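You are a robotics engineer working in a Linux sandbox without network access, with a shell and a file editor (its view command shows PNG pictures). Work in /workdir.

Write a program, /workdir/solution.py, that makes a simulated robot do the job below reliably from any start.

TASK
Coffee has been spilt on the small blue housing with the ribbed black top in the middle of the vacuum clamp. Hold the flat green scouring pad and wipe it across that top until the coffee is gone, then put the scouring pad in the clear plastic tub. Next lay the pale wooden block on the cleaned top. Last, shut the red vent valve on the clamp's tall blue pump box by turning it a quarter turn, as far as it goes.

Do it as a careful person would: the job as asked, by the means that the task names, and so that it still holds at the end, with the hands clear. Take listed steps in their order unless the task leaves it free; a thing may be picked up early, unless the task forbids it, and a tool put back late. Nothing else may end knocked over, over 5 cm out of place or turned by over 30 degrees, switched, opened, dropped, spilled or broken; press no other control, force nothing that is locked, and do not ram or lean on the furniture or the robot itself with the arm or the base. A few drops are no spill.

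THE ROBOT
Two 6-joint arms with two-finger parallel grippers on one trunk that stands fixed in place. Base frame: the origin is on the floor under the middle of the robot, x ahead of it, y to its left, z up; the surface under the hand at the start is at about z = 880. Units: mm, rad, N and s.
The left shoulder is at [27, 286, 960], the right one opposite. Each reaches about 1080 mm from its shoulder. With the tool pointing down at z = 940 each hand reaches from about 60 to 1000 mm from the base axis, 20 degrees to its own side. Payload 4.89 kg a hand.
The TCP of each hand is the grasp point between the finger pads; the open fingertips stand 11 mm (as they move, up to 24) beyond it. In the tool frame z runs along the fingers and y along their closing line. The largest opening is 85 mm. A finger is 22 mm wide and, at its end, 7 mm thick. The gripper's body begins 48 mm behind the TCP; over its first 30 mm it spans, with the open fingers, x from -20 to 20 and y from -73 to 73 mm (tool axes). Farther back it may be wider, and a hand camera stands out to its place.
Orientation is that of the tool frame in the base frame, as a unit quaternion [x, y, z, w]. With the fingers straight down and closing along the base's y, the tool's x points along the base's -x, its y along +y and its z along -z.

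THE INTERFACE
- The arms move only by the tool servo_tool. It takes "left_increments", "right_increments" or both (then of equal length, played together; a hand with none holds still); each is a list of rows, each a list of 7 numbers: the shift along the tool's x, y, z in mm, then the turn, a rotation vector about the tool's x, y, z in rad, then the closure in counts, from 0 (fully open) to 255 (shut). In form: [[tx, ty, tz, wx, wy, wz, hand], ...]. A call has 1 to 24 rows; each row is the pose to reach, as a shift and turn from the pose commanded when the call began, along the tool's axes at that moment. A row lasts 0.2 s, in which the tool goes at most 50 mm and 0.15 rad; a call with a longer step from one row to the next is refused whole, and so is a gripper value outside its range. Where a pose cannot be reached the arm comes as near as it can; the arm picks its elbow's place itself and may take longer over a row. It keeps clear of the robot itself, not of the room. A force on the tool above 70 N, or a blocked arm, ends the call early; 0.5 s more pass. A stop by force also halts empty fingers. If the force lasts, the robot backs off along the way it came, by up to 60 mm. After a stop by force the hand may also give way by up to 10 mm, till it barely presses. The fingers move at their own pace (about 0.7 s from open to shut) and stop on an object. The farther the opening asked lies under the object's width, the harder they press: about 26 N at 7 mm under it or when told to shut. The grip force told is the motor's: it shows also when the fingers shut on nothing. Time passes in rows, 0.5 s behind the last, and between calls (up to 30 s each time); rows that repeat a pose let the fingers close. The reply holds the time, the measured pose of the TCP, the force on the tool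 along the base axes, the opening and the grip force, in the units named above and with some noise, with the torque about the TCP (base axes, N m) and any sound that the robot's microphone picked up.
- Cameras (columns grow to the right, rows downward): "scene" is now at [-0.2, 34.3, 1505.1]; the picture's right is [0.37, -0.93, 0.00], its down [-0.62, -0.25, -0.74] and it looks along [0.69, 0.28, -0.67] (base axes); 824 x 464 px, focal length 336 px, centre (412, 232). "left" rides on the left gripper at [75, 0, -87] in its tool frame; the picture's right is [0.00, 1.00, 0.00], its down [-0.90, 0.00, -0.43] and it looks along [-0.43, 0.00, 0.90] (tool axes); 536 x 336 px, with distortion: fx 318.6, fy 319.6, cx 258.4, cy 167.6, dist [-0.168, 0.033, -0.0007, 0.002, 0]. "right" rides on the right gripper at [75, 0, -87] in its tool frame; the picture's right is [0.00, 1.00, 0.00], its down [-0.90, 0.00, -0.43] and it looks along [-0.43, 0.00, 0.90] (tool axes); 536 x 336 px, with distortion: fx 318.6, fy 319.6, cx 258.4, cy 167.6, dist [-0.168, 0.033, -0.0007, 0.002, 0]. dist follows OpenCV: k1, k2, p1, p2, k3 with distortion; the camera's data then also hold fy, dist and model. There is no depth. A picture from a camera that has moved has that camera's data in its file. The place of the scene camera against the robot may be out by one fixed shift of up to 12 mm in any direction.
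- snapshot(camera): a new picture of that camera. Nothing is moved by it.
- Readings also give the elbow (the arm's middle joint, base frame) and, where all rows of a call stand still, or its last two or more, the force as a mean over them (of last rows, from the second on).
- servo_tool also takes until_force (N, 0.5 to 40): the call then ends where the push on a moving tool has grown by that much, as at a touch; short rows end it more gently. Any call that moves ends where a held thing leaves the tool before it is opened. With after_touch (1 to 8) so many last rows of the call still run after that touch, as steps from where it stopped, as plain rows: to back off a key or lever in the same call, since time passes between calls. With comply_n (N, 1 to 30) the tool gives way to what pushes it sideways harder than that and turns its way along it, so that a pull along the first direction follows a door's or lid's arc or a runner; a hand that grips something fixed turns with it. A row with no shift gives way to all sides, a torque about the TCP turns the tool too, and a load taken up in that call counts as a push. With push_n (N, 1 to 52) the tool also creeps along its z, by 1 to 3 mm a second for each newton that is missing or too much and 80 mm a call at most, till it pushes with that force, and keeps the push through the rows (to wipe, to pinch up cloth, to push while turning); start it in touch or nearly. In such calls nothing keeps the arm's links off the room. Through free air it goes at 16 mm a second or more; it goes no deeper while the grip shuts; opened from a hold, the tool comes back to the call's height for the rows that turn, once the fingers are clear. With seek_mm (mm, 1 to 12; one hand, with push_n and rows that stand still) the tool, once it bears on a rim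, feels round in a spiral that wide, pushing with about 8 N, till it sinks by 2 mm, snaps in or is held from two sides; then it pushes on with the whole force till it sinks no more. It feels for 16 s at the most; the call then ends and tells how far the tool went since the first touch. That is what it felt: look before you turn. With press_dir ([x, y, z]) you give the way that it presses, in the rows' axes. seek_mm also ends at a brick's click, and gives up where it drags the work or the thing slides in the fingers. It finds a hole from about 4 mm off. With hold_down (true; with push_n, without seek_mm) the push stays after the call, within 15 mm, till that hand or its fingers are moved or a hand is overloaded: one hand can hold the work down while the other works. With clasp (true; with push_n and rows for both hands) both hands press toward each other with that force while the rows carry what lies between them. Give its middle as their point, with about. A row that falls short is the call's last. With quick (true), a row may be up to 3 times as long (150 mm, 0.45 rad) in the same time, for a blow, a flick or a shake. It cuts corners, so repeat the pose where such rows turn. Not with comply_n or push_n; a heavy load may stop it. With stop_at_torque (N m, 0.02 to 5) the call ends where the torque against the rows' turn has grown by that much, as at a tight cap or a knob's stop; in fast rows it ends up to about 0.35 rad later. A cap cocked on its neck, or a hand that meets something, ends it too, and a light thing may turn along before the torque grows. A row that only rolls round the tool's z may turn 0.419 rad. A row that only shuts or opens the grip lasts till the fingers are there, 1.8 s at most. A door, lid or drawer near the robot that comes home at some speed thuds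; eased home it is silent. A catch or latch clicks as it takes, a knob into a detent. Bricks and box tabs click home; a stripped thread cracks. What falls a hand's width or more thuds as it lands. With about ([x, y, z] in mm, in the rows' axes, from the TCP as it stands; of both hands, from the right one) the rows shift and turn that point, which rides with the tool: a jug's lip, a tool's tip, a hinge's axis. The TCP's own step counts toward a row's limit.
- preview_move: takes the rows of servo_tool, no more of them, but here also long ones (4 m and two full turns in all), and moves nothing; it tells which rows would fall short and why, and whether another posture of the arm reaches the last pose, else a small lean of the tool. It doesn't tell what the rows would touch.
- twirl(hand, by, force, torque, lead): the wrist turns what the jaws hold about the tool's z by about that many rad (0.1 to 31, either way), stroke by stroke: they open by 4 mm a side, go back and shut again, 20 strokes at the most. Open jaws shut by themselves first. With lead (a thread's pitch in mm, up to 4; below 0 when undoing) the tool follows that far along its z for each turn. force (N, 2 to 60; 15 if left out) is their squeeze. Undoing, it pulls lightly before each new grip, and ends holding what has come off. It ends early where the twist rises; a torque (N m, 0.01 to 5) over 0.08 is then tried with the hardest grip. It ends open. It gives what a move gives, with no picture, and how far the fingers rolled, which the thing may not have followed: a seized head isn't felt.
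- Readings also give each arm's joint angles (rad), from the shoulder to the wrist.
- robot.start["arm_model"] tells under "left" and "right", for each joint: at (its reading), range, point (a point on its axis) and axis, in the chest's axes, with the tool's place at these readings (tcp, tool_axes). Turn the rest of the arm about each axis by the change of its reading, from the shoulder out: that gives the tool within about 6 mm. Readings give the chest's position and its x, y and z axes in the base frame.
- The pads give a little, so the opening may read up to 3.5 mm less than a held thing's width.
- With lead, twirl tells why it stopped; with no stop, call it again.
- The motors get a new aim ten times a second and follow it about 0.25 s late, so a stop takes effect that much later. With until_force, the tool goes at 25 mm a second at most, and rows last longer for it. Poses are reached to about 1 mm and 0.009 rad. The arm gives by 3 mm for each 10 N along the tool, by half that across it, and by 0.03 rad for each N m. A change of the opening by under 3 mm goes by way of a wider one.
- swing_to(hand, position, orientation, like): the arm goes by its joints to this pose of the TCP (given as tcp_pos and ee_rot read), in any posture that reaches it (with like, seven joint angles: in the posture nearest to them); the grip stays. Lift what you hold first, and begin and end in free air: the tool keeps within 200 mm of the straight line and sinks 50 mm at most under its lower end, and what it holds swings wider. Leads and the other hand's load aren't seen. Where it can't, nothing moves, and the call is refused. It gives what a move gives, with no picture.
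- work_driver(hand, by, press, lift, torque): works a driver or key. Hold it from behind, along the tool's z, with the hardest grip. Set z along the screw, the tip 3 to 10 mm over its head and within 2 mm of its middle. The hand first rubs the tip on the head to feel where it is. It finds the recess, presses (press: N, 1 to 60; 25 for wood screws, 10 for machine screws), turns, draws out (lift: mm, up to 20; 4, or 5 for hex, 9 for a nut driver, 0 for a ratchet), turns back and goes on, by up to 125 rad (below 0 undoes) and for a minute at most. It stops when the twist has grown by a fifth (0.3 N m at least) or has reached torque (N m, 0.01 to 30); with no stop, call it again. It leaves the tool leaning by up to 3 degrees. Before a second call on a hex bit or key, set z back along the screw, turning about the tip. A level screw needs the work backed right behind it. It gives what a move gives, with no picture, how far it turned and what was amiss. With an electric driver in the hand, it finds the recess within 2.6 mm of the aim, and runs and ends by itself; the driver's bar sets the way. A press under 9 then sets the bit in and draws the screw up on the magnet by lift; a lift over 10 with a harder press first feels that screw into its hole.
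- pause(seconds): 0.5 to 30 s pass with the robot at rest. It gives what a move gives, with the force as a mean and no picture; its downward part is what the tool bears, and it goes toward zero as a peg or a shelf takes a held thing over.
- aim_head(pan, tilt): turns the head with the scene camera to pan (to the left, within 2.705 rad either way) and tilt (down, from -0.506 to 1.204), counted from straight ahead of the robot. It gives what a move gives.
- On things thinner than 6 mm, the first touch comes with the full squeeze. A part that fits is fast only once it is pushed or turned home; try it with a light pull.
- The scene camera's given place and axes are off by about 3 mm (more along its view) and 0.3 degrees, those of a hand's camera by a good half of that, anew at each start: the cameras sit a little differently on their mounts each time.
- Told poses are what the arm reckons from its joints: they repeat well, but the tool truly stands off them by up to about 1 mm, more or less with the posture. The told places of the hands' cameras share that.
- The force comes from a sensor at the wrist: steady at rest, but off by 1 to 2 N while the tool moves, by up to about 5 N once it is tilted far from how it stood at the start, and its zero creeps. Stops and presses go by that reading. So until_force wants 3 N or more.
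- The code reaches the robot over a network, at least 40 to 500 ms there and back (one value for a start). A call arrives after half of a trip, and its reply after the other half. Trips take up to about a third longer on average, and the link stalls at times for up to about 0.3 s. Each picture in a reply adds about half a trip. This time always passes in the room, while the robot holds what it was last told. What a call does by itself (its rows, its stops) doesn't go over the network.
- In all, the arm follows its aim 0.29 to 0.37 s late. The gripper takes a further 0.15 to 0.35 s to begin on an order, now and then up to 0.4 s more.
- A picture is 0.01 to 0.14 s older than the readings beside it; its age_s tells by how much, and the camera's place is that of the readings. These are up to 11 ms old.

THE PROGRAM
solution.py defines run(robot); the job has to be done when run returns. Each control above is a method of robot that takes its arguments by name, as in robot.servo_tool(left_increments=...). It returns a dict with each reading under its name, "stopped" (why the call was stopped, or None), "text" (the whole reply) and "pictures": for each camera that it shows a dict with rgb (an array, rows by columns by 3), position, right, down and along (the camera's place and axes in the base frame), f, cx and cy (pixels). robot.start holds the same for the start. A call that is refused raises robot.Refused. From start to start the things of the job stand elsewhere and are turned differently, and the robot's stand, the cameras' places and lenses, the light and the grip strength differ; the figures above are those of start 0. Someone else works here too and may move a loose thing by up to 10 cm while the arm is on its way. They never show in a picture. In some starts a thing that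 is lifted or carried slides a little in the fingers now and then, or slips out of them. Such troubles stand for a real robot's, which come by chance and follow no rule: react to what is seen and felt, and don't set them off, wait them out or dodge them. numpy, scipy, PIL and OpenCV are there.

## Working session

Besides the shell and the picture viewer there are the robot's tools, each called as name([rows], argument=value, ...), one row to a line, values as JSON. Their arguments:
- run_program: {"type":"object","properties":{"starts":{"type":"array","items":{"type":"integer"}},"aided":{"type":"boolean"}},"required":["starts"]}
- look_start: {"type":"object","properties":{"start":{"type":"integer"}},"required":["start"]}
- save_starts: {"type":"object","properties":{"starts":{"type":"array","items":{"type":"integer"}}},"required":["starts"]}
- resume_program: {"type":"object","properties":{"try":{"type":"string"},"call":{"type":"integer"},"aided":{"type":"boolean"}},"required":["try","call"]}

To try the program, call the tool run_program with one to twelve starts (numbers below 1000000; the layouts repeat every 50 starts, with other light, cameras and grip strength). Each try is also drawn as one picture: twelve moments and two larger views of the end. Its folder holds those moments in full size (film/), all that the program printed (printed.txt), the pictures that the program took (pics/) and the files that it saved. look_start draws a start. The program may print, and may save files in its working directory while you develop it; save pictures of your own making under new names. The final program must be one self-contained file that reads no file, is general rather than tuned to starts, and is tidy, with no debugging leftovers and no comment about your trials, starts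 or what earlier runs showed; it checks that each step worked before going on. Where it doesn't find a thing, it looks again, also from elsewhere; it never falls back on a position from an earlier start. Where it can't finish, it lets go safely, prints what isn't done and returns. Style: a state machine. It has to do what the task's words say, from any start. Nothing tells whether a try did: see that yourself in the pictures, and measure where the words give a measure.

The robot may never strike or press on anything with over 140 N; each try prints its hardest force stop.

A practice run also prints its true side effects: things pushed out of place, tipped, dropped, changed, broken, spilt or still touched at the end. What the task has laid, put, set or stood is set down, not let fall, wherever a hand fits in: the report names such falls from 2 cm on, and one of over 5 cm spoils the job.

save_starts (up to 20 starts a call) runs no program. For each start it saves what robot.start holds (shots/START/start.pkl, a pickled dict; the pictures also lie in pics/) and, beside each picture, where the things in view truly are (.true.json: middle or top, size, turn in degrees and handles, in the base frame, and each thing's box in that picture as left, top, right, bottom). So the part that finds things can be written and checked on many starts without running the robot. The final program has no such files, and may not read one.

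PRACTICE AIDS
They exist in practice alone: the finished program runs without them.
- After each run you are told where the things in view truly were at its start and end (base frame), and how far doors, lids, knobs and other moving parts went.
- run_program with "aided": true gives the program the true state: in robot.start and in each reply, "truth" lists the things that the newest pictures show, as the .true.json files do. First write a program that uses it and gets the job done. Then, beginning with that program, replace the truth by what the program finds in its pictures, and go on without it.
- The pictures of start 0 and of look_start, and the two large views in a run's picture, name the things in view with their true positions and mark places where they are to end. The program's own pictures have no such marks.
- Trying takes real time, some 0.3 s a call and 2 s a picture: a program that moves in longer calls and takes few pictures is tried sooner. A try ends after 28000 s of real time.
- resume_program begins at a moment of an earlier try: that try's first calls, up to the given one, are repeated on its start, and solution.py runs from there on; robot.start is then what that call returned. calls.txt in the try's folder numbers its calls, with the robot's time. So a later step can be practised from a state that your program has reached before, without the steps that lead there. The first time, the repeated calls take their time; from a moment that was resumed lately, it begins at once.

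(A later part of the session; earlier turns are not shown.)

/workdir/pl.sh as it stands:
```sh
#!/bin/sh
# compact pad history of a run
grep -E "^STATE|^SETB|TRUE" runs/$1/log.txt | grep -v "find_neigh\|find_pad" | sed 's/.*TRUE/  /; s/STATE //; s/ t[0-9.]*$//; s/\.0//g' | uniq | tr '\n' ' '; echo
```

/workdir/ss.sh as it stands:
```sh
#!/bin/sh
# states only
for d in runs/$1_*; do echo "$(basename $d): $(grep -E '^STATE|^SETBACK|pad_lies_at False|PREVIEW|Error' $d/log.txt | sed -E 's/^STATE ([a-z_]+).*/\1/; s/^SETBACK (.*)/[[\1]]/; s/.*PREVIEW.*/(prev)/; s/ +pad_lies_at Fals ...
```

```bash
cd /workdir; cat src/e_job.py
```

```text
# ---------------------------------------------------------------- the job

WORK_AREA = np.array([580.0, 200.0, 0.0]), (380, 620)      # middle and half sizes
PARKED = {'left': np.array([500.0, 330.0, 1290.0]), 'right': np.array([380.0, -520.0, 1280.0])}
LOOKOUTS = ((450, 100), (650, 150), (450, 400), (500, 620), (650, -150), (450, -200))
VALVE_FROM_POD = np.array([265.0, -50.0, 96.0])
VALVE_SHUT = np.radians(45)     # where the label SHUT stands, from the clamp's long axis
PUSH_RISE = 2.5                 # fingers that rise a little as they push can't wedge the pad
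WIPE_SLANT = np.radians(35)
WIPE_FORCE = 3.5
LOOSE = PAD.height + 3.0        # an opening in which the pad can slide

MOST_RUNS = {'find_pad': 60, 'slide_pad': 30, 'nudge_pad': 20, 'find_block': 16}     # of other states: 10
MOST_SETBACKS = 3               # of one state in a row

WIPED, STOWED, LAID, SHUT = ('wiping the coffee off', 'putting the pad in the tub',
                             'laying the block on the top', 'shutting the vent valve')


class Job:
    """Each state is a method that returns the next state, or raises Setback."""

    def __init__(self, robot):
        self.cell = Cell(robot)
        self.left, self.right = Arm(self.cell, 'left'), Arm(self.cell, 'right')
        self.to_do = [WIPED, STOWED, LAID, SHUT]
        self.seen = {}              # where each shape was seen last
        self.bench = None
        self.held = None            # the pad's Edge in the left tool's frame
        self.stain = np.inf         # the brown area after the last wipe
        self.carrier = None         # the arm with the block
        self.block_in_hand = None
        self.barred_yaws = []       # pushes that could not be begun
        self.barred_ys = []         # places on the bench's edge where the pad could not be taken
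        self.barred_grips = []      # places where the fingers could not get round the block
        self.nudged_at, self.pressed_at = [], []
        self.doubted = []           # places where a thing was not recognised from close by
        self.sightings = []         # new places of the tub and the block that were looked into

    # Finding things

    def park(self, arm):
        if np.linalg.norm(arm.pose.p - PARKED[arm.name]) > 20:
            arm.travel(Pose(PARKED[arm.name], fingers_down(0.0)))

    def spot(self, view, shape):
        """Searches all of the work area that the view shows."""
        middle, span = WORK_AREA
        if shape is PAD:
            patch = green_patch(view, at_height(middle, PAD.top), span, 3.0)
            return None if patch is None else flat(patch.mean(0))
        if shape is POD:
            return locate(view, POD, flat(at_height(middle, POD.top)), span, 0.5, lambda pose: amid_blue_parts(view, pose))
        return self.measure(view, shape, middle, span, least=shape.sure - 0.06)

    def measure(self, view, shape, near, span=(190, 190), least=None):
        if shape is PAD:
            patches = (green_patch(view, near, span, 0.8, green) for green in (0.1, 0.06, 0.03))    # aslant it looks grey
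            pad = next(filter(None, (loose_pad(view, patch) for patch in patches if patch is not None)), None)
            if pad and self.flat_on_bench(pad):
                return fit_outline(view, PAD, flat(at_height(pad.p, PAD.top), pad.yaw))[0]
            return pad
        if shape is BLOCK and self.cell.clamp:
            places = (locate(view, lying, flat(at_height(near, z + lying.height)), span, least,
                             accept=lambda pose: any(abs(ground(pose.p, self.cell.clamp[:2], margin) - z) < 5 for margin in (-8, 8)))
                      for lying, z in product((BLOCK, BLOCK_ON_EDGE), (BENCH_Z, PLATE_Z, POD.top)))
            return next(filter(None, places), None)
        return locate(view, shape, flat(at_height(near, shape.top)), span, least)

    def flat_on_bench(self, pad):
        return (pad.R[2, 2] > np.cos(0.15) and pad.p[2] < PAD.top + 12
                and clearance(pad.p, pad.yaw, PAD.half, self.cell.clamp) > -4)

    def head_picture(self):
        return View(self.cell.call('snapshot', camera='scene')['pictures']['scene'])

    def head_view(self, pan):
        for arm in (self.right, self.left):
            if arm.load is None:
                self.park(arm)
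        self.cell.call('aim_head', pan=pan, tilt=0.95)
        return self.head_picture()

    def guesses(self, shape, lookouts):
        """Where it was last, then where the head sees it, then where the hands see it from high up."""
        last = self.seen.get(shape)
        yield last
        yield self.spot(self.head_view(0.3), shape)
        for place in ([last.p] if last else []) + list(lookouts):
            point = at_height(place, BENCH_Z)
            with suppress(OutOfReach):
                yield self.spot(self.arm_for(point).look_down(point, 400), shape)

    def close_in(self, shape, guess, arm):
        """Follows a guess till the thing is right under the camera. None if it leads to nothing."""
        pose = guess
        for _ in range(3):
            view = (arm or self.arm_for(guess.p)).look_down(guess.p, LOOK_HEIGHT + (0 if pose else 70))
            pose = self.measure(view, shape, guess.p)
            if pose and np.linalg.norm(pose.p - guess.p) < 40:
                return pose
            guess = pose or self.spot(view, shape)
            if guess is None:
                break
        return None

    def find(self, shape, arm=None, lookouts=LOOKOUTS):
        """Measures a thing from straight above."""
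        for guess in filter(None, self.guesses(shape, lookouts)):
            with suppress(OutOfReach):
                pose = self.close_in(shape, guess, arm)
                if pose:
                    self.seen[shape] = pose
                    return pose
        raise Setback(f'the {shape.name} is nowhere to be seen within reach')

    def seems_gone(self, arm, shape):
        """A check from close by, where the hand hides much. It gives way to a second look from above."""
        pose = self.seen[shape]
        if is_among(pose.p, self.doubted, 8) or still_at(arm.picture(), shape, pose):
            return False
        self.doubted.append(pose.p)
        return True

    def neighbours_moved(self):
        """Whether the head sees the tub or the block at a new place."""
        view = self.head_picture()
        for shape in (TUB, BLOCK):
            now = locate(view, shape, self.seen[shape], least=0.8)
            if now and not is_among(now.p, [self.seen[shape].p] + self.sightings, 28):
                self.sightings.append(now.p)
                return True
        return False

    def arm_for(self, point):
        """The left arm, unless the point is far from it and nearer to the right one. The other is put aside."""
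        left, right = (np.linalg.norm(arm.base - point) for arm in (self.left, self.right))
        arm, other = (self.left, self.right) if left < max(right, 700) else (self.right, self.left)
        self.park(other)
        return arm

    def obstacles(self, *shapes):
        return self.cell.clamp + self.cell.fittings + [Box(self.seen[shape], shape.half) for shape in shapes]

    def survey(self):
        view = self.head_view(0.2)
        self.seen = {shape: self.spot(view, shape) for shape in (POD, PAD, TUB, BLOCK)}
        pod = self.right.calibrate(POD, self.find(POD, self.right, LOOKOUTS[::-1]))
        self.cell.place_clamp(flat(pod.p, wrap(pod.yaw, np.pi / 2)))
        return self.map_bench

    def map_bench(self):
        self.park(self.right)
        self.seen[TUB] = self.left.calibrate(TUB, self.find(TUB, self.left))
        clamp_front = self.cell.pod.p[0] - 208
        view = self.left.look_down(np.array([clamp_front + 50, 150, BENCH_Z]), 280, np.radians([-90, 90]))
        edge_x = bench_edge(view, clamp_front - 60, clamp_front + 5)
        if edge_x is None:
            raise Setback("the bench's edge is not to be seen")
        self.bench = Box(flat([edge_x + 500, 0, BENCH_Z]), (500, 1500))
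        self.find(BLOCK)
        return self.find_pad

    def find_neighbours(self):
        """Measures the tub and the block again, as far as the pad doesn't hide them."""
        for shape in (BLOCK, TUB):
            with suppress(Setback):
                self.find(shape, lookouts=())
        return self.find_pad

    # Taking the pad

    def scoops(self):
        pad = self.seen[PAD]
        if any(abs(pad.p[1] - y) < 15 for y in self.barred_ys):
            return []
        return scoop_options(self.left, pad, [self.bench] + self.obstacles(TUB, BLOCK), 4.0)

    def find_pad(self):
        pad = self.find(PAD)
        if WIPED not in self.to_do and Box(self.seen[TUB], TUB.foot).beside(pad.p) < 0:
            if lies_in(pad, self.seen[TUB]):
                return self.check_tub
            if not is_among(pad.p, self.pressed_at, 8):
                return self.settle_pad
        if self.scoops():
            return self.take_pad
        return self.slide_pad if self.flat_on_bench(pad) else self.nudge_pad

    def slide_pad(self):
        arm, pad, boxes = self.left, self.seen[PAD], self.obstacles(TUB, BLOCK)
        push = plan_push(arm, pad, self.bench, boxes, self.barred_yaws, self.barred_ys)
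        if push is None:
            block_in_way = plan_push(arm, pad, self.bench, self.obstacles(TUB), self.barred_yaws, self.barred_ys)
            return self.find_block if block_in_way else self.nudge_pad
        edge, length = push
        self.barred_yaws.append(edge.frame.yaw)
        self.park(self.right)
        stand_off = float(np.clip(finger_room(pad.p, edge, boxes) / 2, 4, 9))
        plans = [[beside, touching, touching.shifted(length * edge.frame.R[:, 0] + PUSH_RISE * UP)]
                 for beside, touching in zip(push_poses(edge, stand_off), push_poses(edge, -1))]
        beside, touching, end = plans[arm.choose(plans)]
        arm.travel(beside, opening=push_opening(edge))
        if arm.feel_to(beside) and pad_lies_at(arm.picture(), pad):
            raise Setback('the fingers met something beside the pad')
        self.barred_yaws.clear()
        for done in [*np.arange(length - 45, 35, -110)[::-1], length]:
            if self.neighbours_moved():
                return self.leave_pad(edge.frame.R[:, 0], self.find_neighbours)
            if not pad_lies_at(arm.picture(), self.seen[PAD]):
                break
            blocked = arm.feel_to(touching.shifted((end.p - touching.p) * done / length), force=15)
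            self.seen[PAD] = pad.shifted(at_height(arm.pose.p - touching.p, 0))
            if blocked:
                break
        return self.leave_pad(edge.frame.R[:, 0], self.find_pad)

    def leave_pad(self, way, next_state):
        self.left.shift(-4 * way)
        return next_state

    def nudge_pad(self):
        pad = self.seen[PAD]
        arm = self.arm_for(pad.p)
        nudges = [nudge for nudge in plan_nudges(pad, self.bench, self.cell.clamp[0], self.obstacles(TUB, BLOCK))
                  if not is_among(nudge[2].p, self.nudged_at, 12)]
        if not any(shift @ self.cell.pod.R[:, 1] > 20 for *_, shift in nudges) and self.drags():
            return self.drag_pad
        if not nudges:
            raise Setback('the fingers have no room beside the pad')
        plans = [[start, start.shifted(shift)] for _, _, start, shift in nudges]
        _, opening, start, shift = nudges[arm.choose(plans, [nudge[0] / 5 for nudge in nudges])]
        self.nudged_at.append(start.p)
        self.barred_yaws.clear()
        arm.travel(start, opening=opening)
        if arm.feel_to(start) and arm.pose.p[2] > start.p[2] + 4:
            raise Setback('the fingers met something beside the pad')
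        arm.feel_to(start.shifted(shift + PUSH_RISE * UP), force=12)
        self.seen[PAD] = pad.shifted(at_height(arm.pose.p - start.p, 0))
        arm.shift(-4 * unit(shift))
        return self.find_neighbours

    def drags(self):
        pad = self.seen[PAD]
        return [] if is_among(pad.p, self.pressed_at, 5) else plan_drags(pad, self.cell.clamp[0], self.obstacles(TUB, BLOCK))

    def drag_pad(self):
        pad, drags = self.seen[PAD], self.drags()
        arm = self.arm_for(pad.p)
        self.pressed_at.append(pad.p)
        plans = [[start, start.shifted(shift)] for start, shift in drags]
        start, shift = drags[arm.choose(plans, [-np.linalg.norm(shift) / 5 for _, shift in drags])]
        arm.travel(start, opening=DRAG_OPENING)
        if not arm.feel_to(start.shifted(-10 * UP), force=3, step=3):
            raise Setback('the fingers did not meet the pad')
        arm.shift(shift, step=4, push_n=5)
        self.seen[PAD] = pad.shifted(shift)
        arm.shift(20 * UP)
        return self.find_pad

    def take_pad(self):
        arm, pad, options = self.left, self.seen[PAD], self.scoops()
        if WIPED in self.to_do:
            self.watch_top()
        else:
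            self.park(self.right)
        self.barred_ys.append(pad.p[1])
        _, edge, offset = options[arm.choose([edge.scoop_entry(offset) for _, edge, offset in options])]
        before, under = edge.scoop_entry(offset)
        arm.travel(before, opening=SCOOP_OPENING)
        moved = not pad_lies_at(arm.picture(), pad)
        if not moved and (arm.feel_to(before, force=6) or arm.feel_to(under, force=6)):
            raise Setback("the fingers met something at the pad's edge")
        self.barred_ys.pop()
        if moved:
            return self.find_pad
        arm.move(*(edge.scoop_pose(offset, raised, SCOOP_OPENING) for raised in np.linspace(0, edge.lift, 10)))
        openings = np.linspace(SCOOP_OPENING, LOOSE, 6)
        arm.play([edge.scoop_pose(offset, edge.lift, opening) for opening in openings], openings)
        self.bite_fully(Edge(edge.hinged(edge.lift), edge.depth, edge.width))
        arm.shift([15, 0, 40], step=15)
        return self.wipe if WIPED in self.to_do else self.stow_pad

    def bite_fully(self, edge):
        """Slides the loose fingers up the pad, whose far edge is resting on something, and shuts them."""
        arm = self.left
        along = arm.pose.R[:, 2]
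        bite = fingertip(0) - arm.pose.local(edge.near_edge(0))[2]
        arm.load = None
        arm.feel_to(arm.pose.shifted(along * (FULL_BITE - bite)), force=8)
        arm.set_jaws(0)
        if not arm.grips(2.5, PAD.height + 3):
            raise Dropped('the fingers missed the pad')
        self.hold_pad(edge)

    @property
    def bite(self):
        return fingertip(0) - self.held.near_edge(0)[2]

    def hold_pad(self, edge):
        self.held = Edge(self.left.pose.inverse() @ edge.frame, edge.depth, edge.width)
        self.held.frame.p[1] = PAD.height / 2
        self.left.load = self.held.frame.at(box_corners((edge.depth, edge.width), PAD.height))

    # Wiping

    def wipe_pose(self, lane, along, above):
        """The left hand holding the pad's far edge across the ribs at this place of the top."""
        R = turn(UP, -np.pi / 2) @ turn(np.eye(3)[1], WIPE_SLANT)
< truncated lines 311-337 >
...ad = max(74 - self.held.width, 6)
        for (farthest, step), lane in product(((-52, 7), (-66, 11)), (-spread, spread)):
            self.stroke(lane, (62, farthest, 62), step)
        return self.check_top

    def stroke(self, lane, stops, step):
        """Presses the pad's edge on the top at the first stop and draws it along the ribs through the others."""
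        arm = self.left
        zero = self.touch_top(lane, stops[0])
        start = arm.pose
        arm.move(*(start.shifted((stop - stops[0]) * self.cell.pod.R[:, 1]) for stop in stops[1:]), step=step,
                 push_n=max(WIPE_FORCE + zero, 1.0), press_dir=(-UP @ start.R).tolist())
        arm.shift(18 * UP)

    def touch_top(self, lane, along):
        """Sets the pad's far edge on the top. Returns what the sensor read upward with the pad in the air."""
        self.left.move(self.wipe_pose(lane, along, 14))
        zero = float(self.left.reading('wrist_force')[2])
        if not self.left.feel_to(self.wipe_pose(lane, along, -14), force=3, step=3):
            raise Setback('the pad did not meet the top')
        return zero

    def regrip_pad(self):
        arm = self.left
        self.touch_top(0, -self.held.depth * 0.8)
        edge = Edge(arm.pose @ self.held.frame, self.held.depth, self.held.width)
        arm.load = None
        arm.set_jaws(LOOSE)
        self.bite_fully(edge)
        arm.shift(30 * UP)
        return self.wipe

    def check_top(self):
        self.left.move(self.wipe_pose(0, 85, 45))
        before, self.stain = self.stain, coffee_area(self.inspect(), self.cell.pod)
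        if self.stain > 150 or 15 < self.stain < 0.7 * before:      # a speck that wiping doesn't shrink is no coffee
            return self.wipe
        self.to_do.remove(WIPED)
        return self.stow_pad

    # Putting the pad away

    def stow_pad(self):
        arm, held, tub = self.left, self.held, self.seen[TUB]
        ways = ways_into(tub, held)
        _, rest, slant, (above, before, goal) = ways[arm.choose([way[-1] for way in ways], [way[0] for way in ways])]
        arm.travel(above)
        if self.seems_gone(arm, TUB):
            return self.find_tub
        caught = arm.feel_to(before, force=4)
        if self.neighbours_moved():
            return self.find_tub
        for force in (3, 5):        # an early touch may be only the tub's wall
            if not caught and arm.pose.p[2] > goal.p[2] + 10:
                arm.feel_to(goal.shifted(10 * goal.R[:, 2]), force=force, step=2.6)
        if arm.pose.p[2] > before.p[2] - 2:
            raise Setback("the pad caught on the tub's wall")
        self.hold_pad(replace(held, frame=goal @ held.frame))
        self.seen[PAD] = tub
        self.let_pad_down(rest, slant)
        return self.check_tub

    def let_pad_down(self, rest, slant, opening=40.0):
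        """Lifts the upper finger, then lowers the pad's edge on the other one while drawing that out."""
        arm, start = self.left, self.left.pose
        _, normal, along = start.R.T
        arm.load = None
        openings = np.linspace(PAD.height, opening, 5)
        poses = [start.shifted(normal * (w - PAD.height) / 2 + along * (fingertip(0) - fingertip(w))) for w in openings]
        arm.play(poses, openings)
        let_go = np.radians(4 if rest.is_end else 19)
        course = [(slant, self.bite), *np.linspace((slant, min(self.bite, SCOOP_BITE)), (let_go, 2), 7)]
        way = [poses[-1].shifted(rest.near_edge(raised) - rest.near_edge(slant) - along * (self.bite - bite))
               for raised, bite in course]
        arm.move(*way, way[-1].shifted(-25 * along), step=7)
        arm.shift(-20 * along + 30 * UP)

    def find_tub(self):
        """Measures the tub again and, against it, the pad, which may have slid in the fingers."""
        arm = self.left
        self.find(TUB, arm)
        slide = sideways_slide(arm.picture(with_hand=True), arm.pose, arm.load)
        self.hold_pad(replace(self.held, frame=arm.pose @ self.held.frame.shifted([slide, 0, 0])))
        return self.stow_pad

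    def settle_pad(self):
        """Presses lightly on the pad, which has stuck on its way into the tub."""
        arm, tub, pad = self.left, self.seen[TUB], self.seen[PAD]
        self.pressed_at.append(pad.p)
        uphill = pad.p - 30 * at_height(pad.R[:, 2], 0)
        spot = tub.at(at_height(np.clip(tub.local(uphill)[:2], [-45, -25], [45, 25]), fingertip(0) - 8))
        goals = [Pose(spot, fingers_down(tub.yaw + quarters * np.pi / 2)) for quarters in range(4)]
        goal = goals[arm.choose([[goal.shifted(100 * UP), goal] for goal in goals])]
        arm.travel(goal.shifted(100 * UP), opening=0.0)
        arm.feel_to(goal, force=3, step=3)
        arm.shift(80 * UP, step=20)
        return self.find_neighbours

    def check_tub(self):
        if not lies_in(self.find(PAD), self.seen[TUB]):
            raise Setback('the pad is not in the tub')
        self.to_do.remove(STOWED)
        return self.find_block

    # The block

    def block_shape(self):
        height = self.seen[BLOCK].p[2] - ground(self.seen[BLOCK].p, self.cell.clamp[:2])
        return min((BLOCK, BLOCK_ON_EDGE), key=lambda lying: abs(lying.height - height))

    def find_block(self):
        self.find(BLOCK)
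        if not self.grips():
            return self.free_block
        return self.take_block if self.block_shape() is BLOCK else self.tip_block

    def tip_block(self, opening=50.0):
        """Rolls the block, which stands on a narrow side, back onto a broad one."""
        block = self.seen[BLOCK]
        arm = self.arm_for(block.p)
        plans, costs = [], []
        for side, flip in product((-np.pi / 2, np.pi / 2), (0, np.pi)):
            frame = block.spun(side)
            plans.append([frame @ Pose(np.array([x, 0, z + fingertip(opening)]), fingers_down(flip))
                          for x, z in ((-37, -12), (-29, -12), (-9, -2), (18, 0))])
            needed = np.vstack([plans[-1][0].at(hand_points(opening)), frame.at([[80, y, -50] for y in (-76, 0, 76)])])
            costs.append(-min(room(needed, self.obstacles(TUB)).min(), 30) / 5)
        beside, *roll = plans[arm.choose(plans, costs)]
        arm.travel(beside, opening=opening)
        if arm.feel_to(beside):
            raise Setback('the fingers met something beside the block')
        arm.move(*roll, step=4, until_force=12)
        return self.find_block

    def free_block(self):
        """Pushes the block away from what it lies against."""
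        block = self.seen[BLOCK]
        arm = self.arm_for(block.p)
        pushes = [push for push in plan_block_pushes(block, self.block_shape(), self.bench, self.obstacles(TUB))
                  if not is_among(push[1].p, self.nudged_at, 12)]
        plans = [[start, start.shifted(shift)] for _, start, shift in pushes]
        _, start, shift = pushes[arm.choose(plans, [push[0] for push in pushes])]
        self.nudged_at.append(start.p)
        arm.travel(start, opening=0.0)
        if arm.feel_to(start):
            raise Setback('the fingers met something beside the block')
        arm.feel_to(start.shifted(shift), force=12)
        self.seen[BLOCK] = block.shifted(arm.pose.p - start.p)
        arm.shift(-4 * unit(shift))
        return self.find_block

    def grips(self):
        return [grip for grip in block_grips(self.seen[BLOCK], self.obstacles(TUB))
                if not is_among(grip[1].p, self.barred_grips, 12)]

    def take_block(self):
        block, grips = self.seen[BLOCK], self.grips()
        arm = self.carrier = self.arm_for(block.p)
        _, grip = grips[arm.choose([[grip.shifted(80 * UP), grip] for _, grip in grips], [cost for cost, _ in grips])]
        arm.travel(grip, opening=BLOCK_OPENING)
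        arm.feel_to(grip.shifted(50 * UP))
        if self.seems_gone(arm, BLOCK):
            return self.find_block
        if arm.feel_to(grip) and arm.pose.p[2] > block.p[2] + 2:
            self.barred_grips.append(grip.p)
            raise Setback('the fingers came down on something at the block')
        arm.set_jaws(0)
        if not arm.grips(2 * BLOCK.half[1] - 6, 2 * BLOCK.half[1] + 4):
            raise Setback('the fingers missed the block')
        self.block_in_hand = arm.pose.inverse() @ block
        arm.load = self.block_in_hand.at(box_corners(BLOCK.half, BLOCK.height))
        return self.set_block_aside if STOWED in self.to_do else self.lay_block

    def set_block_aside(self):
        self.set_down(self.carrier, self.obstacles(TUB, BLOCK, PAD))
        self.seen[BLOCK], self.carrier = flat(at_height(self.carrier.pose.p, BLOCK.top)), None
        self.find(BLOCK)
        return self.find_pad

    def set_down(self, arm, boxes):
        """Sets what the hand holds down on the emptiest part of the bench beside the clamp."""
        spots = self.cell.pod.at(lattice(np.arange(-50, 301, 25), np.arange(220, 341, 20)).reshape(-1, 3))
        spot = spots[clearance(spots, 0.0, (0, 0), boxes).argmax()]
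        corners = arm.pose.at(arm.load)
        foot = arm.pose.inverse() @ flat(at_height(corners.mean(0), corners[:, 2].min()))
        goals = [flat(at_height(spot, BENCH_Z), yaw) @ foot.inverse() for yaw in np.radians(np.arange(0, 360, 30))]
        goal = goals[arm.choose([[goal] for goal in goals])]
        arm.travel(goal)
        arm.feel_to(goal.shifted(-10 * UP), step=3)
        arm.let_go()

    def lay_block(self):
        arm, place = self.carrier, self.cell.pod.shifted(BLOCK.height * UP)
        yaws = np.radians(np.arange(0, 360, 30))
        goals = [place.spun(yaw) @ self.block_in_hand.inverse() for yaw in yaws]
        aside = place.R[:, 1] * (190 if place.local(arm.pose.p)[1] > 190 else 0)        # round the pump box
        plans = [[goal.shifted(aside + 45 * UP), goal.shifted(45 * UP), goal] for goal in goals]
        beside, _, goal = plans[arm.choose(plans, np.abs(wrap(yaws, np.pi)))]
        arm.travel(beside)
        arm.travel(goal)
        if not (arm.feel_to(goal.shifted(12 * UP), force=6) or arm.feel_to(goal.shifted(-15 * UP), force=6, step=1.5)):
            raise Setback('the block did not meet the top')
        arm.let_go()
        arm.shift(55 * UP, step=20)
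        self.seen[BLOCK] = place
        return self.check_block

    def check_block(self):
        offset = self.find(BLOCK).p - self.cell.pod.at(BLOCK.height * UP)
        if np.hypot(*offset[:2]) > 20 or abs(offset[2]) > 10:
            raise Setback('the block does not lie on the middle of the top')
        self.to_do.remove(LAID)
        return self.turn_valve

    # The valve

    def find_valve(self):
        guess = self.cell.pod.at(VALVE_FROM_POD)
        for yaws in ((-150, -120, -90, -60, -30), (30, 60, 90, 120, 150)):
            valve = locate_valve(self.right.look_down(guess, 180, np.radians(yaws)), guess)
            if valve:
                shut = self.cell.pod.yaw + VALVE_SHUT
                to_turn = wrap(shut - valve.yaw - np.pi / 4, np.pi) + np.pi / 4
                return flat(valve.p, shut - to_turn), to_turn
        raise Setback('the valve is not to be seen')

    def turn_valve(self):
        arm = self.right
        self.park(self.left)
        valve, to_turn = self.find_valve()
        grip = Pose(valve.p + 23 * UP, fingers_down(valve.yaw))
        arm.travel(grip, opening=30.0)
        if arm.feel_to(grip, step=4) and arm.pose.p[2] > grip.p[2] + 5:
            raise Setback('the fingers came down on the valve')
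        arm.set_jaws(0)
        if not arm.grips(5, 16):
            raise Setback('the fingers missed the valve')
        near_stop, past_stop = (Pose(arm.pose.p, fingers_down(valve.yaw + to_turn + more)) for more in (-0.3, 0.3))
        at_stop = (arm.move(near_stop, turn_step=0.08, stop_at_torque=0.4)
                   or arm.move(past_stop, turn_step=0.026, stop_at_torque=0.25))
        arm.set_jaws(35)
        arm.shift(45 * UP, step=20)
        if not at_stop:
            raise Setback("the valve's stop was not felt")
        return self.check_valve

    def check_valve(self):
        if abs(self.find_valve()[1]) > np.radians(7):
            return self.turn_valve
        self.to_do.remove(SHUT)
        return self.clear_hands

    def clear_hands(self):
        self.park(self.right)
        self.park(self.left)
        return None

    # Setbacks

    def back_off(self):
        """Frees both hands from whatever they may touch."""
        for arm in (self.left, self.right):
            with suppress(Setback):
                if arm.load is None and arm.grips(2, 85):
                    arm.let_go()
                lift = self.cell.lift_for_travel(arm.pose.at(arm.points))
                if lift > 1:
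                    away = arm.pose.shifted(-at_height(arm.pose.R[:, 2], 0) * (45 if arm.load is None else 0))
                    arm.move(away, away.shifted(lift * UP), step=15)

    def note_drop(self):
        shape, arm = (BLOCK, self.carrier) if self.carrier else (PAD, self.left)
        self.seen[shape] = flat(at_height(arm.pose.p, shape.top))

    def give_up(self):
        for arm in (self.left, self.right):
            if arm.load is not None:
                with suppress(Setback):
                    self.set_down(arm, self.obstacles(TUB, BLOCK))
                arm.load = None
        self.back_off()
        with suppress(Setback):
            self.clear_hands()

    def resume(self):
        """The state that takes the job up again after a setback."""
        if self.cell.pod is None:
            return self.survey
        if self.bench is None or None in (self.seen[TUB], self.seen[BLOCK]):
            return self.map_bench
        if self.carrier and self.carrier.load is not None:
            return self.set_block_aside if STOWED in self.to_do else self.lay_block
        self.carrier, has_pad = None, self.left.load is not None
        next_states = {WIPED: self.wipe if has_pad else self.find_neighbours,
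                       STOWED: self.find_tub if has_pad else self.find_neighbours,
                       LAID: self.find_block, SHUT: self.turn_valve}
        return next_states[self.to_do[0]] if self.to_do else self.clear_hands

    def run(self):
        state, runs, setbacks = self.survey, Counter(), Counter()
        while state:
            name = state.__name__
            runs[name] += 1
            if runs[name] > MOST_RUNS.get(name, 10) or setbacks[name] > MOST_SETBACKS:
                self.give_up()
                break
            try:
                state = state()
                setbacks[name] = 0
            except Setback as setback:
                print(f'{name}: {setback}')
                if isinstance(setback, Dropped):
                    self.note_drop()
                else:
                    setbacks[name] += 1
                self.back_off()
                state = self.resume()
        print('Not done: ' + ', '.join(self.to_do) if self.to_do else 'The job is done.')


def run(robot):
    Job(robot).run()
```

```bash
cd /workdir; cat src/c_arm.py; ps aux | grep tp2 | head
```

```text
# ---------------------------------------------------------------- arms

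WRIST_BEHIND_TCP = 242.0
WRIST_LINK = 100.0
WRIST_OFFSET = 130.0        # of the wrist from the plane of the arm
WRIST_ROOM = 78.0           # what a wrist joint's housing needs around its middle
CAMERA_ROOM = 25.0
MAX_STRETCH = 808.0         # from the shoulder to the forearm's end
MAX_ROLL = 2.93
MAST = np.array([-78.0, 0.0, 0.0])
CAMERA = np.array([75.0, 0.0, -87.0])
CAMERA_LEAN = np.radians(18)
LOOK_HEIGHT = 240.0
# The clamp's parts, from the middle of the ribbed top: x, y, height of the top, half sizes.
CLAMP_PARTS = {'plate': (66, 0, -75, (274, 130)), 'housing': (0, 0, 0, (70, 70)), 'strip': (-165, 0, -40, (36, 112)),
               'hose': (147, 0, -50, (78, 6)), 'pump box': (262, 0, 107, (54, 92)),
               'front bolt': (-110, 119, -69, (7, 7)), 'rear bolt': (198, 119, -69, (7, 7))}
WALL_X = 475.0                                  # also from the middle of the ribbed top
SHELF_CORNER = np.array([275.0, 535.0, 355.0])  # the wall's shelves lie beyond it in x, y and z
FITTINGS = {'wall': (WALL_X + 100, 0, 1000, (100, 1500)), 'tray': (325, 620, -40, (125, 185))}


class Setback(Exception):
    """A step didn't go as planned."""


class Dropped(Setback):
    """What the hand held has left it."""


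class OutOfReach(Setback):
    """The arm has no way to do any of the plans, and has not moved."""


def fingertip(opening):
    """How far the fingertips stand beyond the TCP."""
    return float(np.interp(opening, [0, 20, 40, 52, 60, 70, 80, 85], [24, 23.8, 22.5, 20.8, 19, 16.5, 13, 11]))


def finger_spread(opening, height):
    """Half the hand's width along the closing line, this far behind the fingertips."""
    return max(opening / 2 + np.interp(height, [0, 30, 45], [7, 14, 32]), np.interp(height, [10, 80], [0, 64]))


def hand_points(opening):
    """Points on the fingers, the palm, the camera and the wrist, in the tool's axes."""
    tip = fingertip(opening)
    rings = [(0, np.interp(h, [35, 60], [11, 20]), finger_spread(opening, h), tip - h) for h in (0, 15, 30, 45, 60, 80)]
    rings += [(0, 11, opening / 2, tip), (0, 11, opening / 2, tip - 20), (0, 20, 20, -48), (80, 20, 28, -62), (0, 55, 55, -200)]
    return np.array([[middle + sx * x, sy * y, z] for middle, x, y, z in rings for sx in (-1, 0, 1) for sy in (-1, 1)])


SHUT_HAND, OPEN_HAND = hand_points(0), hand_points(85)


def fingers_down(yaw, lean=0.0):
    """The tool's axes with the camera on the side opposite to `yaw`, the fingers leaning toward the camera."""
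    return turn(UP, yaw) @ np.diag([-1.0, 1.0, -1.0]) @ turn(np.eye(3)[1], lean)


def rotation_near(R, previous):
    """The rotation vector of R, carried on past half a turn where `previous` leads that way."""
    short = Rotation.from_matrix(R).as_rotvec()
    long = short * (1 - 2 * np.pi / max(np.linalg.norm(short), 1e-9))
    return min(short, long, key=lambda rotation: np.linalg.norm(rotation - previous))


def subdivide(start, poses, step, turn_step):
    rows = []
    for goal in poses:
        rotation = Rotation.from_matrix(start.R.T @ goal.R).as_rotvec()
        count = int(max(np.linalg.norm(goal.p - start.p) / step, np.linalg.norm(rotation) / turn_step)) + 1
        rows += [Pose(start.p + (goal.p - start.p) * k / count, start.R @ turn(rotation, k / count))
                 for k in range(1, count + 1)]
        start = goal
    return rows


class Cell:
    """The link to the robot, its newest readings, and where the clamp stands."""

    def __init__(self, robot):
        self.robot = robot
        self.readings = dict(robot.start)
        self.pod = None
        self.clamp, self.fittings = [], []      # a Box for each part

    def call(self, control, **arguments):
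        try:
            reply = getattr(self.robot, control)(**arguments)
        except self.robot.Refused as refusal:
            raise Setback(f'{control} was refused: {refusal}') from refusal
        self.readings.update(reply)
        return reply

    def place_clamp(self, pod):
        self.pod = pod
        self.clamp, self.fittings = ([Box(pod @ flat([x, y, z]), half) for x, y, z, half in parts.values()]
                                     for parts in (CLAMP_PARTS, FITTINGS))

    def lift_for_travel(self, points):
        floor = np.maximum(ground(points, self.clamp, 25), TUB.top - 15) + 45 if self.clamp else BENCH_Z + 250
        return max((floor - points[:, 2]).max(), 0.0)


class Arm:
    def __init__(self, cell, name):
        self.cell, self.name = cell, name
        self.side = 1 if name == 'left' else -1
        self.base = np.add(cell.readings['chest position'], cell.readings['arm_model'][name]['point'][0])
        self.opening = 85.0
        self.load = None                    # corners of the held thing, in the tool's axes
        self.camera_error = np.zeros(3)     # in the tool's axes

    def reading(self, name):
        return np.asarray(self.cell.readings[f'{self.name}_{name}'], float)

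    @property
    def pose(self):
        return Pose(self.reading('tcp_pos'), Rotation.from_quat(self.reading('ee_rot')).as_matrix())

    @property
    def points(self):
        return np.vstack([SHUT_HAND, OPEN_HAND] + ([] if self.load is None else [self.load]))

    def grips(self, least, most):
        return least <= self.reading('grip_width') <= most and self.reading('finger_force') > 3

    # Where the arm can go

    def posture(self, p, z):
        """For a TCP and finger direction: the wrist from the base, the arm plane's normal, the wrist link."""
        wrist = p - WRIST_BEHIND_TCP * z - self.base
        heading = azimuth_of(wrist) + self.side * np.arcsin(min(WRIST_OFFSET / np.hypot(*wrist[:2]), 1.0))
        normal = level(heading + np.pi / 2)
        return wrist, normal, unit(np.cross(z, normal))

    def wall_slack(self, pose, under_shelves=True):
        """How much nearer to the wall and its shelves the camera, the wrist and the forearm's end may come."""
        if self.cell.pod is None:
            return np.inf
        wrist, normal, link = self.posture(pose.p, pose.R[:, 2])
        forearm = wrist - WRIST_LINK * link + self.side * WRIST_OFFSET * normal
        parts = self.cell.pod.local([pose.at(CAMERA), self.base + wrist, self.base + forearm])
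        parts += [[CAMERA_ROOM], [WRIST_ROOM], [WRIST_ROOM]]
        return np.minimum(WALL_X - parts[:, 0], (SHELF_CORNER - parts)[:, :3 if under_shelves else 2].max(1)).min()

    def roll(self, pose):
        """The last joint's angle."""
        link = self.posture(pose.p, pose.R[:, 2])[2]
        return float(np.arctan2(-link @ pose.R[:, 1], -link @ pose.R[:, 0]))

    def strain(self, pose):
        """Small for a comfortable pose, infinite for one that the arm can't take."""
        wrist, normal, link = self.posture(pose.p, pose.R[:, 2])
        stretch = np.linalg.norm(np.cross(wrist - WRIST_LINK * link, normal))
        other_shoulder = self.base * [1, -0.68, 1]
        roll = abs(self.roll(pose))
        slack = np.array([MAX_STRETCH - stretch,
                          np.hypot(*wrist[:2]) - np.interp(wrist[2], [70, 180, 300], [280, 215, 195]),
                          np.hypot(*(wrist + self.base - MAST)[:2]) - 88,
                          np.hypot(*(wrist + self.base - other_shoulder)[:2]) - 190,
                          (MAX_ROLL - roll) * 100,
                          self.wall_slack(pose)])
        if slack.min() < 0 or (self.cell.clamp and room(pose.at(SHUT_HAND), self.cell.clamp).min() < -15):
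            return np.inf
        return float(np.exp(-slack / 25).sum() + 0.03 * roll ** 2 + 3 * (self.wall_slack(pose, under_shelves=False) < 0))

    def effort(self, pose):
        return self.strain(pose) + 0.15 * abs(self.roll(pose) - self.roll(self.pose))

    def route(self, goal):
        """Poses that swing the wrist round the base to above the goal, high enough over everything."""
        start = self.pose
        ends = []
        for pose in (start, goal):
            wrist = self.posture(pose.p, pose.R[:, 2])[0]
            ends.append([azimuth_of(wrist), np.hypot(*wrist[:2]), pose.p[2], self.roll(pose), *pose.R[:, 2]])
        poses = []
        for bearing, radius, height, roll, *z in np.linspace(*ends, 60):
            z = unit(np.array(z))
            p = at_height(self.base + level(bearing) * radius + WRIST_BEHIND_TCP * z, height)
            x = -turn(-z, roll) @ self.posture(p, z)[2]
            poses.append(Pose(p, np.column_stack([x, np.cross(z, x), z])))
        heights = np.array([pose.p[2] + self.cell.lift_for_travel(pose.at(self.points)) for pose in poses])
        heights = np.minimum(np.maximum.accumulate(heights), np.maximum.accumulate(heights[::-1])[::-1])
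        route = []
        for pose, height in zip(poses, heights):
            pose = Pose(at_height(pose.p, height), pose.R)
            while self.wall_slack(pose) < -3:
                pose = pose.shifted([-3, 0, 0])
            if len(route) > 1 and len(subdivide(route[-2], [pose], 34, 0.125)) == 1:
                route.pop()
            route.append(pose)
        return route

    def can_follow(self, poses):
        picks = np.unique(np.linspace(0, len(poses) - 1, 24).round().astype(int))
        rows = self.rows([poses[k] for k in picks], [self.opening] * len(picks))
        return 'fall short' not in self.cell.call('preview_move', **rows)['text']

    def choose(self, plans, costs=None):
        """Index of the easiest plan (a pose to travel to, and poses that follow it) that the arm can carry out."""
        efforts = np.array([self.effort(plan[0]) + max(map(self.strain, plan)) for plan in plans])
        efforts += 0 if costs is None else costs
        for index in np.argsort(efforts)[:12]:
            if np.isfinite(efforts[index]) and self.can_follow(self.route(plans[index][0]) + plans[index]):
                return int(index)
        raise OutOfReach(f'the {self.name} arm finds no way there')

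    # Moving

    def rows(self, poses, openings):
        here, rows, rotation = self.pose.inverse(), [], np.zeros(3)
        for pose, opening in zip(poses, openings):
            step = here @ pose
            rotation = rotation_near(step.R, rotation)
            rows.append([*step.p, *rotation, (85 - opening) * 3])
        return {f'{self.name}_increments': np.array(rows).tolist()}

    def play(self, poses, openings, **options):
        """Runs one row a pose. Returns whether the force or torque asked for in `options` ended it."""
        for first in range(0, len(poses), 24):
            part = slice(first, first + 24)
            stopped = self.cell.call('servo_tool', **self.rows(poses[part], openings[part]), **options)['stopped']
            self.opening = openings[part][-1]
            if self.load is not None and ('left the tool' in (stopped or '') or self.reading('grip_width') < 2):
                self.load = None
                raise Dropped(f'it slipped out of the {self.name} hand')
            if stopped and 'asked' in stopped:
                return True
            if stopped:
                raise Setback(stopped)
            if 'push_n' not in options and np.linalg.norm(self.pose.p - poses[part][-1].p) > 8:
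                raise Setback(f'the {self.name} arm fell short')
        return False

    def move(self, *poses, step=34.0, turn_step=0.125, opening=None, **options):
        poses = subdivide(self.pose, poses, step, turn_step)
        return self.play(poses, [self.opening if opening is None else opening] * len(poses), **options)

    def shift(self, by, **options):
        return self.move(self.pose.shifted(by), **options)

    def travel(self, goal, opening=None):
        """Goes to the goal, or to a safe height above it."""
        self.move(*self.route(goal), opening=opening)

    def feel_to(self, goal, force=5.0, step=5.0):
        """Moves slowly; returns whether something was touched on the way."""
        return self.move(goal, step=step, until_force=force)

    def set_jaws(self, opening):
        self.play([self.pose], [opening])

    def let_go(self):
        self.load = None
        self.set_jaws(min(float(self.reading('grip_width')) + 22, 85))

    # Looking

    def picture(self, with_hand=False):
        picture = self.cell.call('snapshot', camera=self.name)['pictures'][self.name]
        view = View(picture, None if with_hand else float(self.reading('grip_width')))
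        view.origin = view.origin - self.pose.R @ self.camera_error
        return view

    def look_down(self, point, height=LOOK_HEIGHT, yaws=np.radians(np.arange(0, 360, 30))):
        """A picture from straight above the point or, failing that, from a little before it."""
        turns, shortfalls = [fingers_down(yaw, CAMERA_LEAN) for yaw in yaws], (0, 70)
        plans = [[Pose(point + [-short, 0, height] - R @ CAMERA, R)] for short, R in product(shortfalls, turns)]
        station = plans[self.choose(plans, np.repeat(shortfalls, len(turns)))][0]
        self.travel(station, opening=85.0 if self.load is None else None)
        return self.picture()

    def calibrate(self, shape, first):
        """Measures what was just seen from the other side too: the difference is the error of the camera's mount."""
        before = self.pose.R
        opposite = azimuth_of(before[:, 0]) + np.radians([-50, -25, 0, 25, 50])
        view = self.look_down(first.p, yaws=opposite)
        second = locate(view, shape, first, (30, 30))
        after = self.pose.R
        if second is None or np.linalg.norm(first.p - second.p) > 16:
            raise Setback(f'two views of the {shape.name} disagree')
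        across, along = np.hsplit(turn(np.eye(3)[1], -CAMERA_LEAN), [2])
        error = across @ np.linalg.lstsq((before - after) @ across, first.p - second.p, rcond=None)[0]
        self.camera_error = self.camera_error + error - along[:, 0] * oversize(view, shape, second) * (view.origin - second.p)[2]
        return second.shifted(-after @ error)

agent    11448  0.0  0.0   4320  2664 ?        S    23:31   0:00 grep tp2
```

```bash
cd /workdir; cat mkres.py; cat build.sh; cat x.py | head -30; ls runs | tail -5
```

```text
"""mkres.py RUN NDONE [code]: writes x.py, which resumes the job (empty hands) with the state from that run's log"""
import sys,re
L=open(f'runs/{sys.argv[1]}/log.txt').read()
def last(name,text=L):
    out=None; cam=''
    for l in text.split('\n'):
        if 'snap ' in l: cam=l.split('snap ')[1].split()[0]
        m=re.search(rf'locate {name} \((.*?)\) (\S+)',l)
        if m and cam!='scene': out=f'flat([{m[1]}], np.radians({m[2]}))'
    return out
cl,cr=(','.join(x.split()) for x in re.search(r'cam \[(.*?)\] \[(.*?)\]',L).groups())
open('x.py','w').write(f'''
def run(robot):
    job = Job(robot); c = job.cell; pod = {last('ribbed top')}
    c.place_clamp(flat([round((pod.p[0] - 8) / 50) * 50 + 8.0, round((pod.p[1] + 10) / 50) * 50 - 10.0, 965.0]))
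    job.bench = Box(flat([{re.search(r'bench_edge (.*)',L)[1]} + 500, 0, BENCH_Z]), (500, 1500))
    job.left.camera_error = np.array([{cl}]); job.right.camera_error = np.array([{cr}])
    job.seen = {{POD: c.pod, TUB: {last('tub')}, BLOCK: {last('block')}, PAD: flat(at_height(job.left.pose.p, 889))}}
    job.to_do = job.to_do[{sys.argv[2]}:]
    {sys.argv[3] if len(sys.argv)>3 else ''}
    job.back_off()
    job.survey = job.resume()
    job.run()
''')
#!/bin/sh
cd /workdir; cat src/a_head.py src/b_vision.py src/c_arm.py src/d_plan.py src/e_job.py > final.py
if [ "$1" = final ]; then cp final.py solution.py; else cat final.py dev.py $2 > solution.py; fi
python3 -m py_compile solution.py && wc -l final.py

def run(robot):
    job = Job(robot); c = job.cell; pod = flat([458.0,-208.1,965.0], np.radians(0.0))
    c.place_clamp(flat([round((pod.p[0] - 8) / 50) * 50 + 8.0, round((pod.p[1] + 10) / 50) * 50 - 10.0, 965.0]))
    job.bench = Box(flat([225.19425553820764 + 500, 0, BENCH_Z]), (500, 1500))
    job.left.camera_error = np.array([-0.2,-2.,5.5]); job.right.camera_error = np.array([1.3,0.7,-0.4])
    job.seen = {POD: c.pod, TUB: flat([432.6,542.5,930.0], np.radians(22.0)), BLOCK: flat([657.1,99.6,916.0], np.radians(135.5)), PAD: flat(at_height(job.left.pose.p, 889))}
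    job.to_do = job.to_do[1:]
    job.find_block = job.clear_hands
    job.back_off()
    job.survey = job.resume()
    job.run()
042_start221
043_start218
044_start213
045_start213
046_start213
```

```bash
cd /workdir; python3 mkres.py 042_start213 1 "job.find_block = job.clear_hands" && ./build.sh dev x.py
```

```text
1654 final.py
```

resume_program(try="042_start213", call=84, aided=true)

```text
start 213: the program ran to its end; ended at 504 s after 131 calls; force stops 0; side effects: none; picture: runs/047_start213/film.png
truly, at the start (base frame, mm): scouring pad middle [353.0, 120.0, 885.0], turned -28.0 degrees; plastic drip tub middle [434.0, 543.0, 905.0], turned 22.0 degrees; pine offcut middle [659.0, 100.0, 898.0], turned -45.0 degrees; vacuum clamp pod top [458.0, -210.0, 965.0], turned -90.0 degrees; vacuum clamp vent valve middle [723.0, -260.0, 1061.0], turned to 90.0 degrees (shut 0.0, open 90.0); vacuum clamp switch middle [283.0, -130.0, 916.0], slid to 0.0 (shut 0.0, open 14.0)
truly, at the end (base frame, mm): scouring pad middle [450.0, 549.0, 914.0], turned 21.0 degrees; plastic drip tub middle [434.0, 543.0, 905.0], turned 22.0 degrees; pine offcut middle [659.0, 100.0, 898.0], turned -45.0 degrees; vacuum clamp pod top [458.0, -210.0, 965.0], turned -90.0 degrees; vacuum clamp vent valve middle [723.0, -260.0, 1061.0], turned to 90.0 degrees (shut 0.0, open 90.0); bare fibreboard door middle [458.0, -724.0, 925.0], turned -88.0 degrees; bare fibreboard door middle [458.0, -722.0, 907.0], turned -89.0 degrees; cabinet hinge arm middle [712.0, 299.0, 904.0], turned to -0.0 degrees (shut 0.0, open 100.0); bare fibreboard door middle [458.0, -720.0, 889.0], turned -90.0 degrees; cabinet hinge arm middle [712.0, 400.0, 904.0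], turned to -0.0 degrees (shut 0.0, open 100.0)
truly, parts that move: vacuum clamp vent valve turns from 0 (shut) to 90 (open) degrees: 90 at the start, 90 to 90 on the way, 90 at the end; vacuum clamp switch slides from 0 (shut) to 14 (open) mm: 0 at the start, 0 to 0 on the way, 0 at the end; cabinet hinge arm turns from 0 (shut) to 100 (open) degrees: -0 at the start, -0 to -0 on the way, -0 at the end; cabinet hinge arm turns from 0 (shut) to 100 (open) degrees: -0 at the start, -0 to -0 on the way, -0 at the end; cabinet hinge arm turns from 0 (shut) to 100 (open) degrees: -0 at the start, -0 to -0 on the way, -0 at the end; cabinet hinge arm turns from 0 (shut) to 100 (open) degrees: -0 at the start, -0 to -0 on the way, -0 at the end; cabinet hinge arm turns from 0 (shut) to 100 (open) degrees: -0 at the start, -0 to -0 on the way, -0 at the end; cabinet hinge arm turns from 0 (shut) to 100 (open) degrees: -0 at the start, -0 to -0 on the way, -0 at the end
Not done: laying the block on the top, shutting the vent valve
```

```bash
cd /workdir; cat /tmp/bash_jobs.1000/c38926267e5c/stdout; ./ss.sh 047; ./pl.sh 047_start213
```

```text
1654 final.py
ok 156 of 160 moves [ 0 44 38 25 25 11  5  4  2  1  0  1]
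89 pod[ 508 -210] (-6,153,15) N(46,178,38) N(102,192,13) N(172,209,12) N(250,228,13) N(305,251,36) N(350,271,15) N(375,279,26) N(383,265,41) N(396,251,56) N(410,242,72) !the left arm finds no way
108 pod[ 458 -160] (10,128,-4) D(10,157,-4) D(11,169,-3) N(38,165,8) D(38,171,8) N(66,176,20) N(89,187,32) N(89,167,17) D(87,177,16) N(111,183,28) N(130,196,40) N(152,218,39) N(196,257,40) ASIDE ASIDE
129 pod[ 508 -210] (46,125,2) D(47,154,0) D(46,168,-0) N(105,182,23) N(164,197,-0) N(191,195,-1) N(160,198,-0) N(185,196,-11) N(154,203,-11) N(181,200,-0) N(209,199,-0) N(167,200,-0) N(136,204,0) N(165,204,-0) N(188,203,12)
148 pod[ 458 -160] (-26,122,1) D(-26,150,1) D(-27,167,2) D(-28,172,2) !the fingers have no room 
047_start213: nb T (moved) N S nudge_pad nb S nudge_pad nb S nudge_pad nb S S T TUB clear_hands 
   [455, -108, 932] y-180 take_pad #17    [455, -108, 932] y-180 nudge_pad #26    [455, -28, 884] y-180 slide_pad #44 nudge_pad #44    [393, -15, 884] y171 slide_pad #58 nudge_pad #58    [292, -1, 884] y171 slide_pad #72 nudge_pad #72    [312, 40, 884] y152 slide_pad #86    [283, 55, 884] y152 slide_pad #96    [254, 1, 884] y152 take_pad #106 stow_pad #116 check_tub #127    [450, 549, 914] y21 clear_hands #130 
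```

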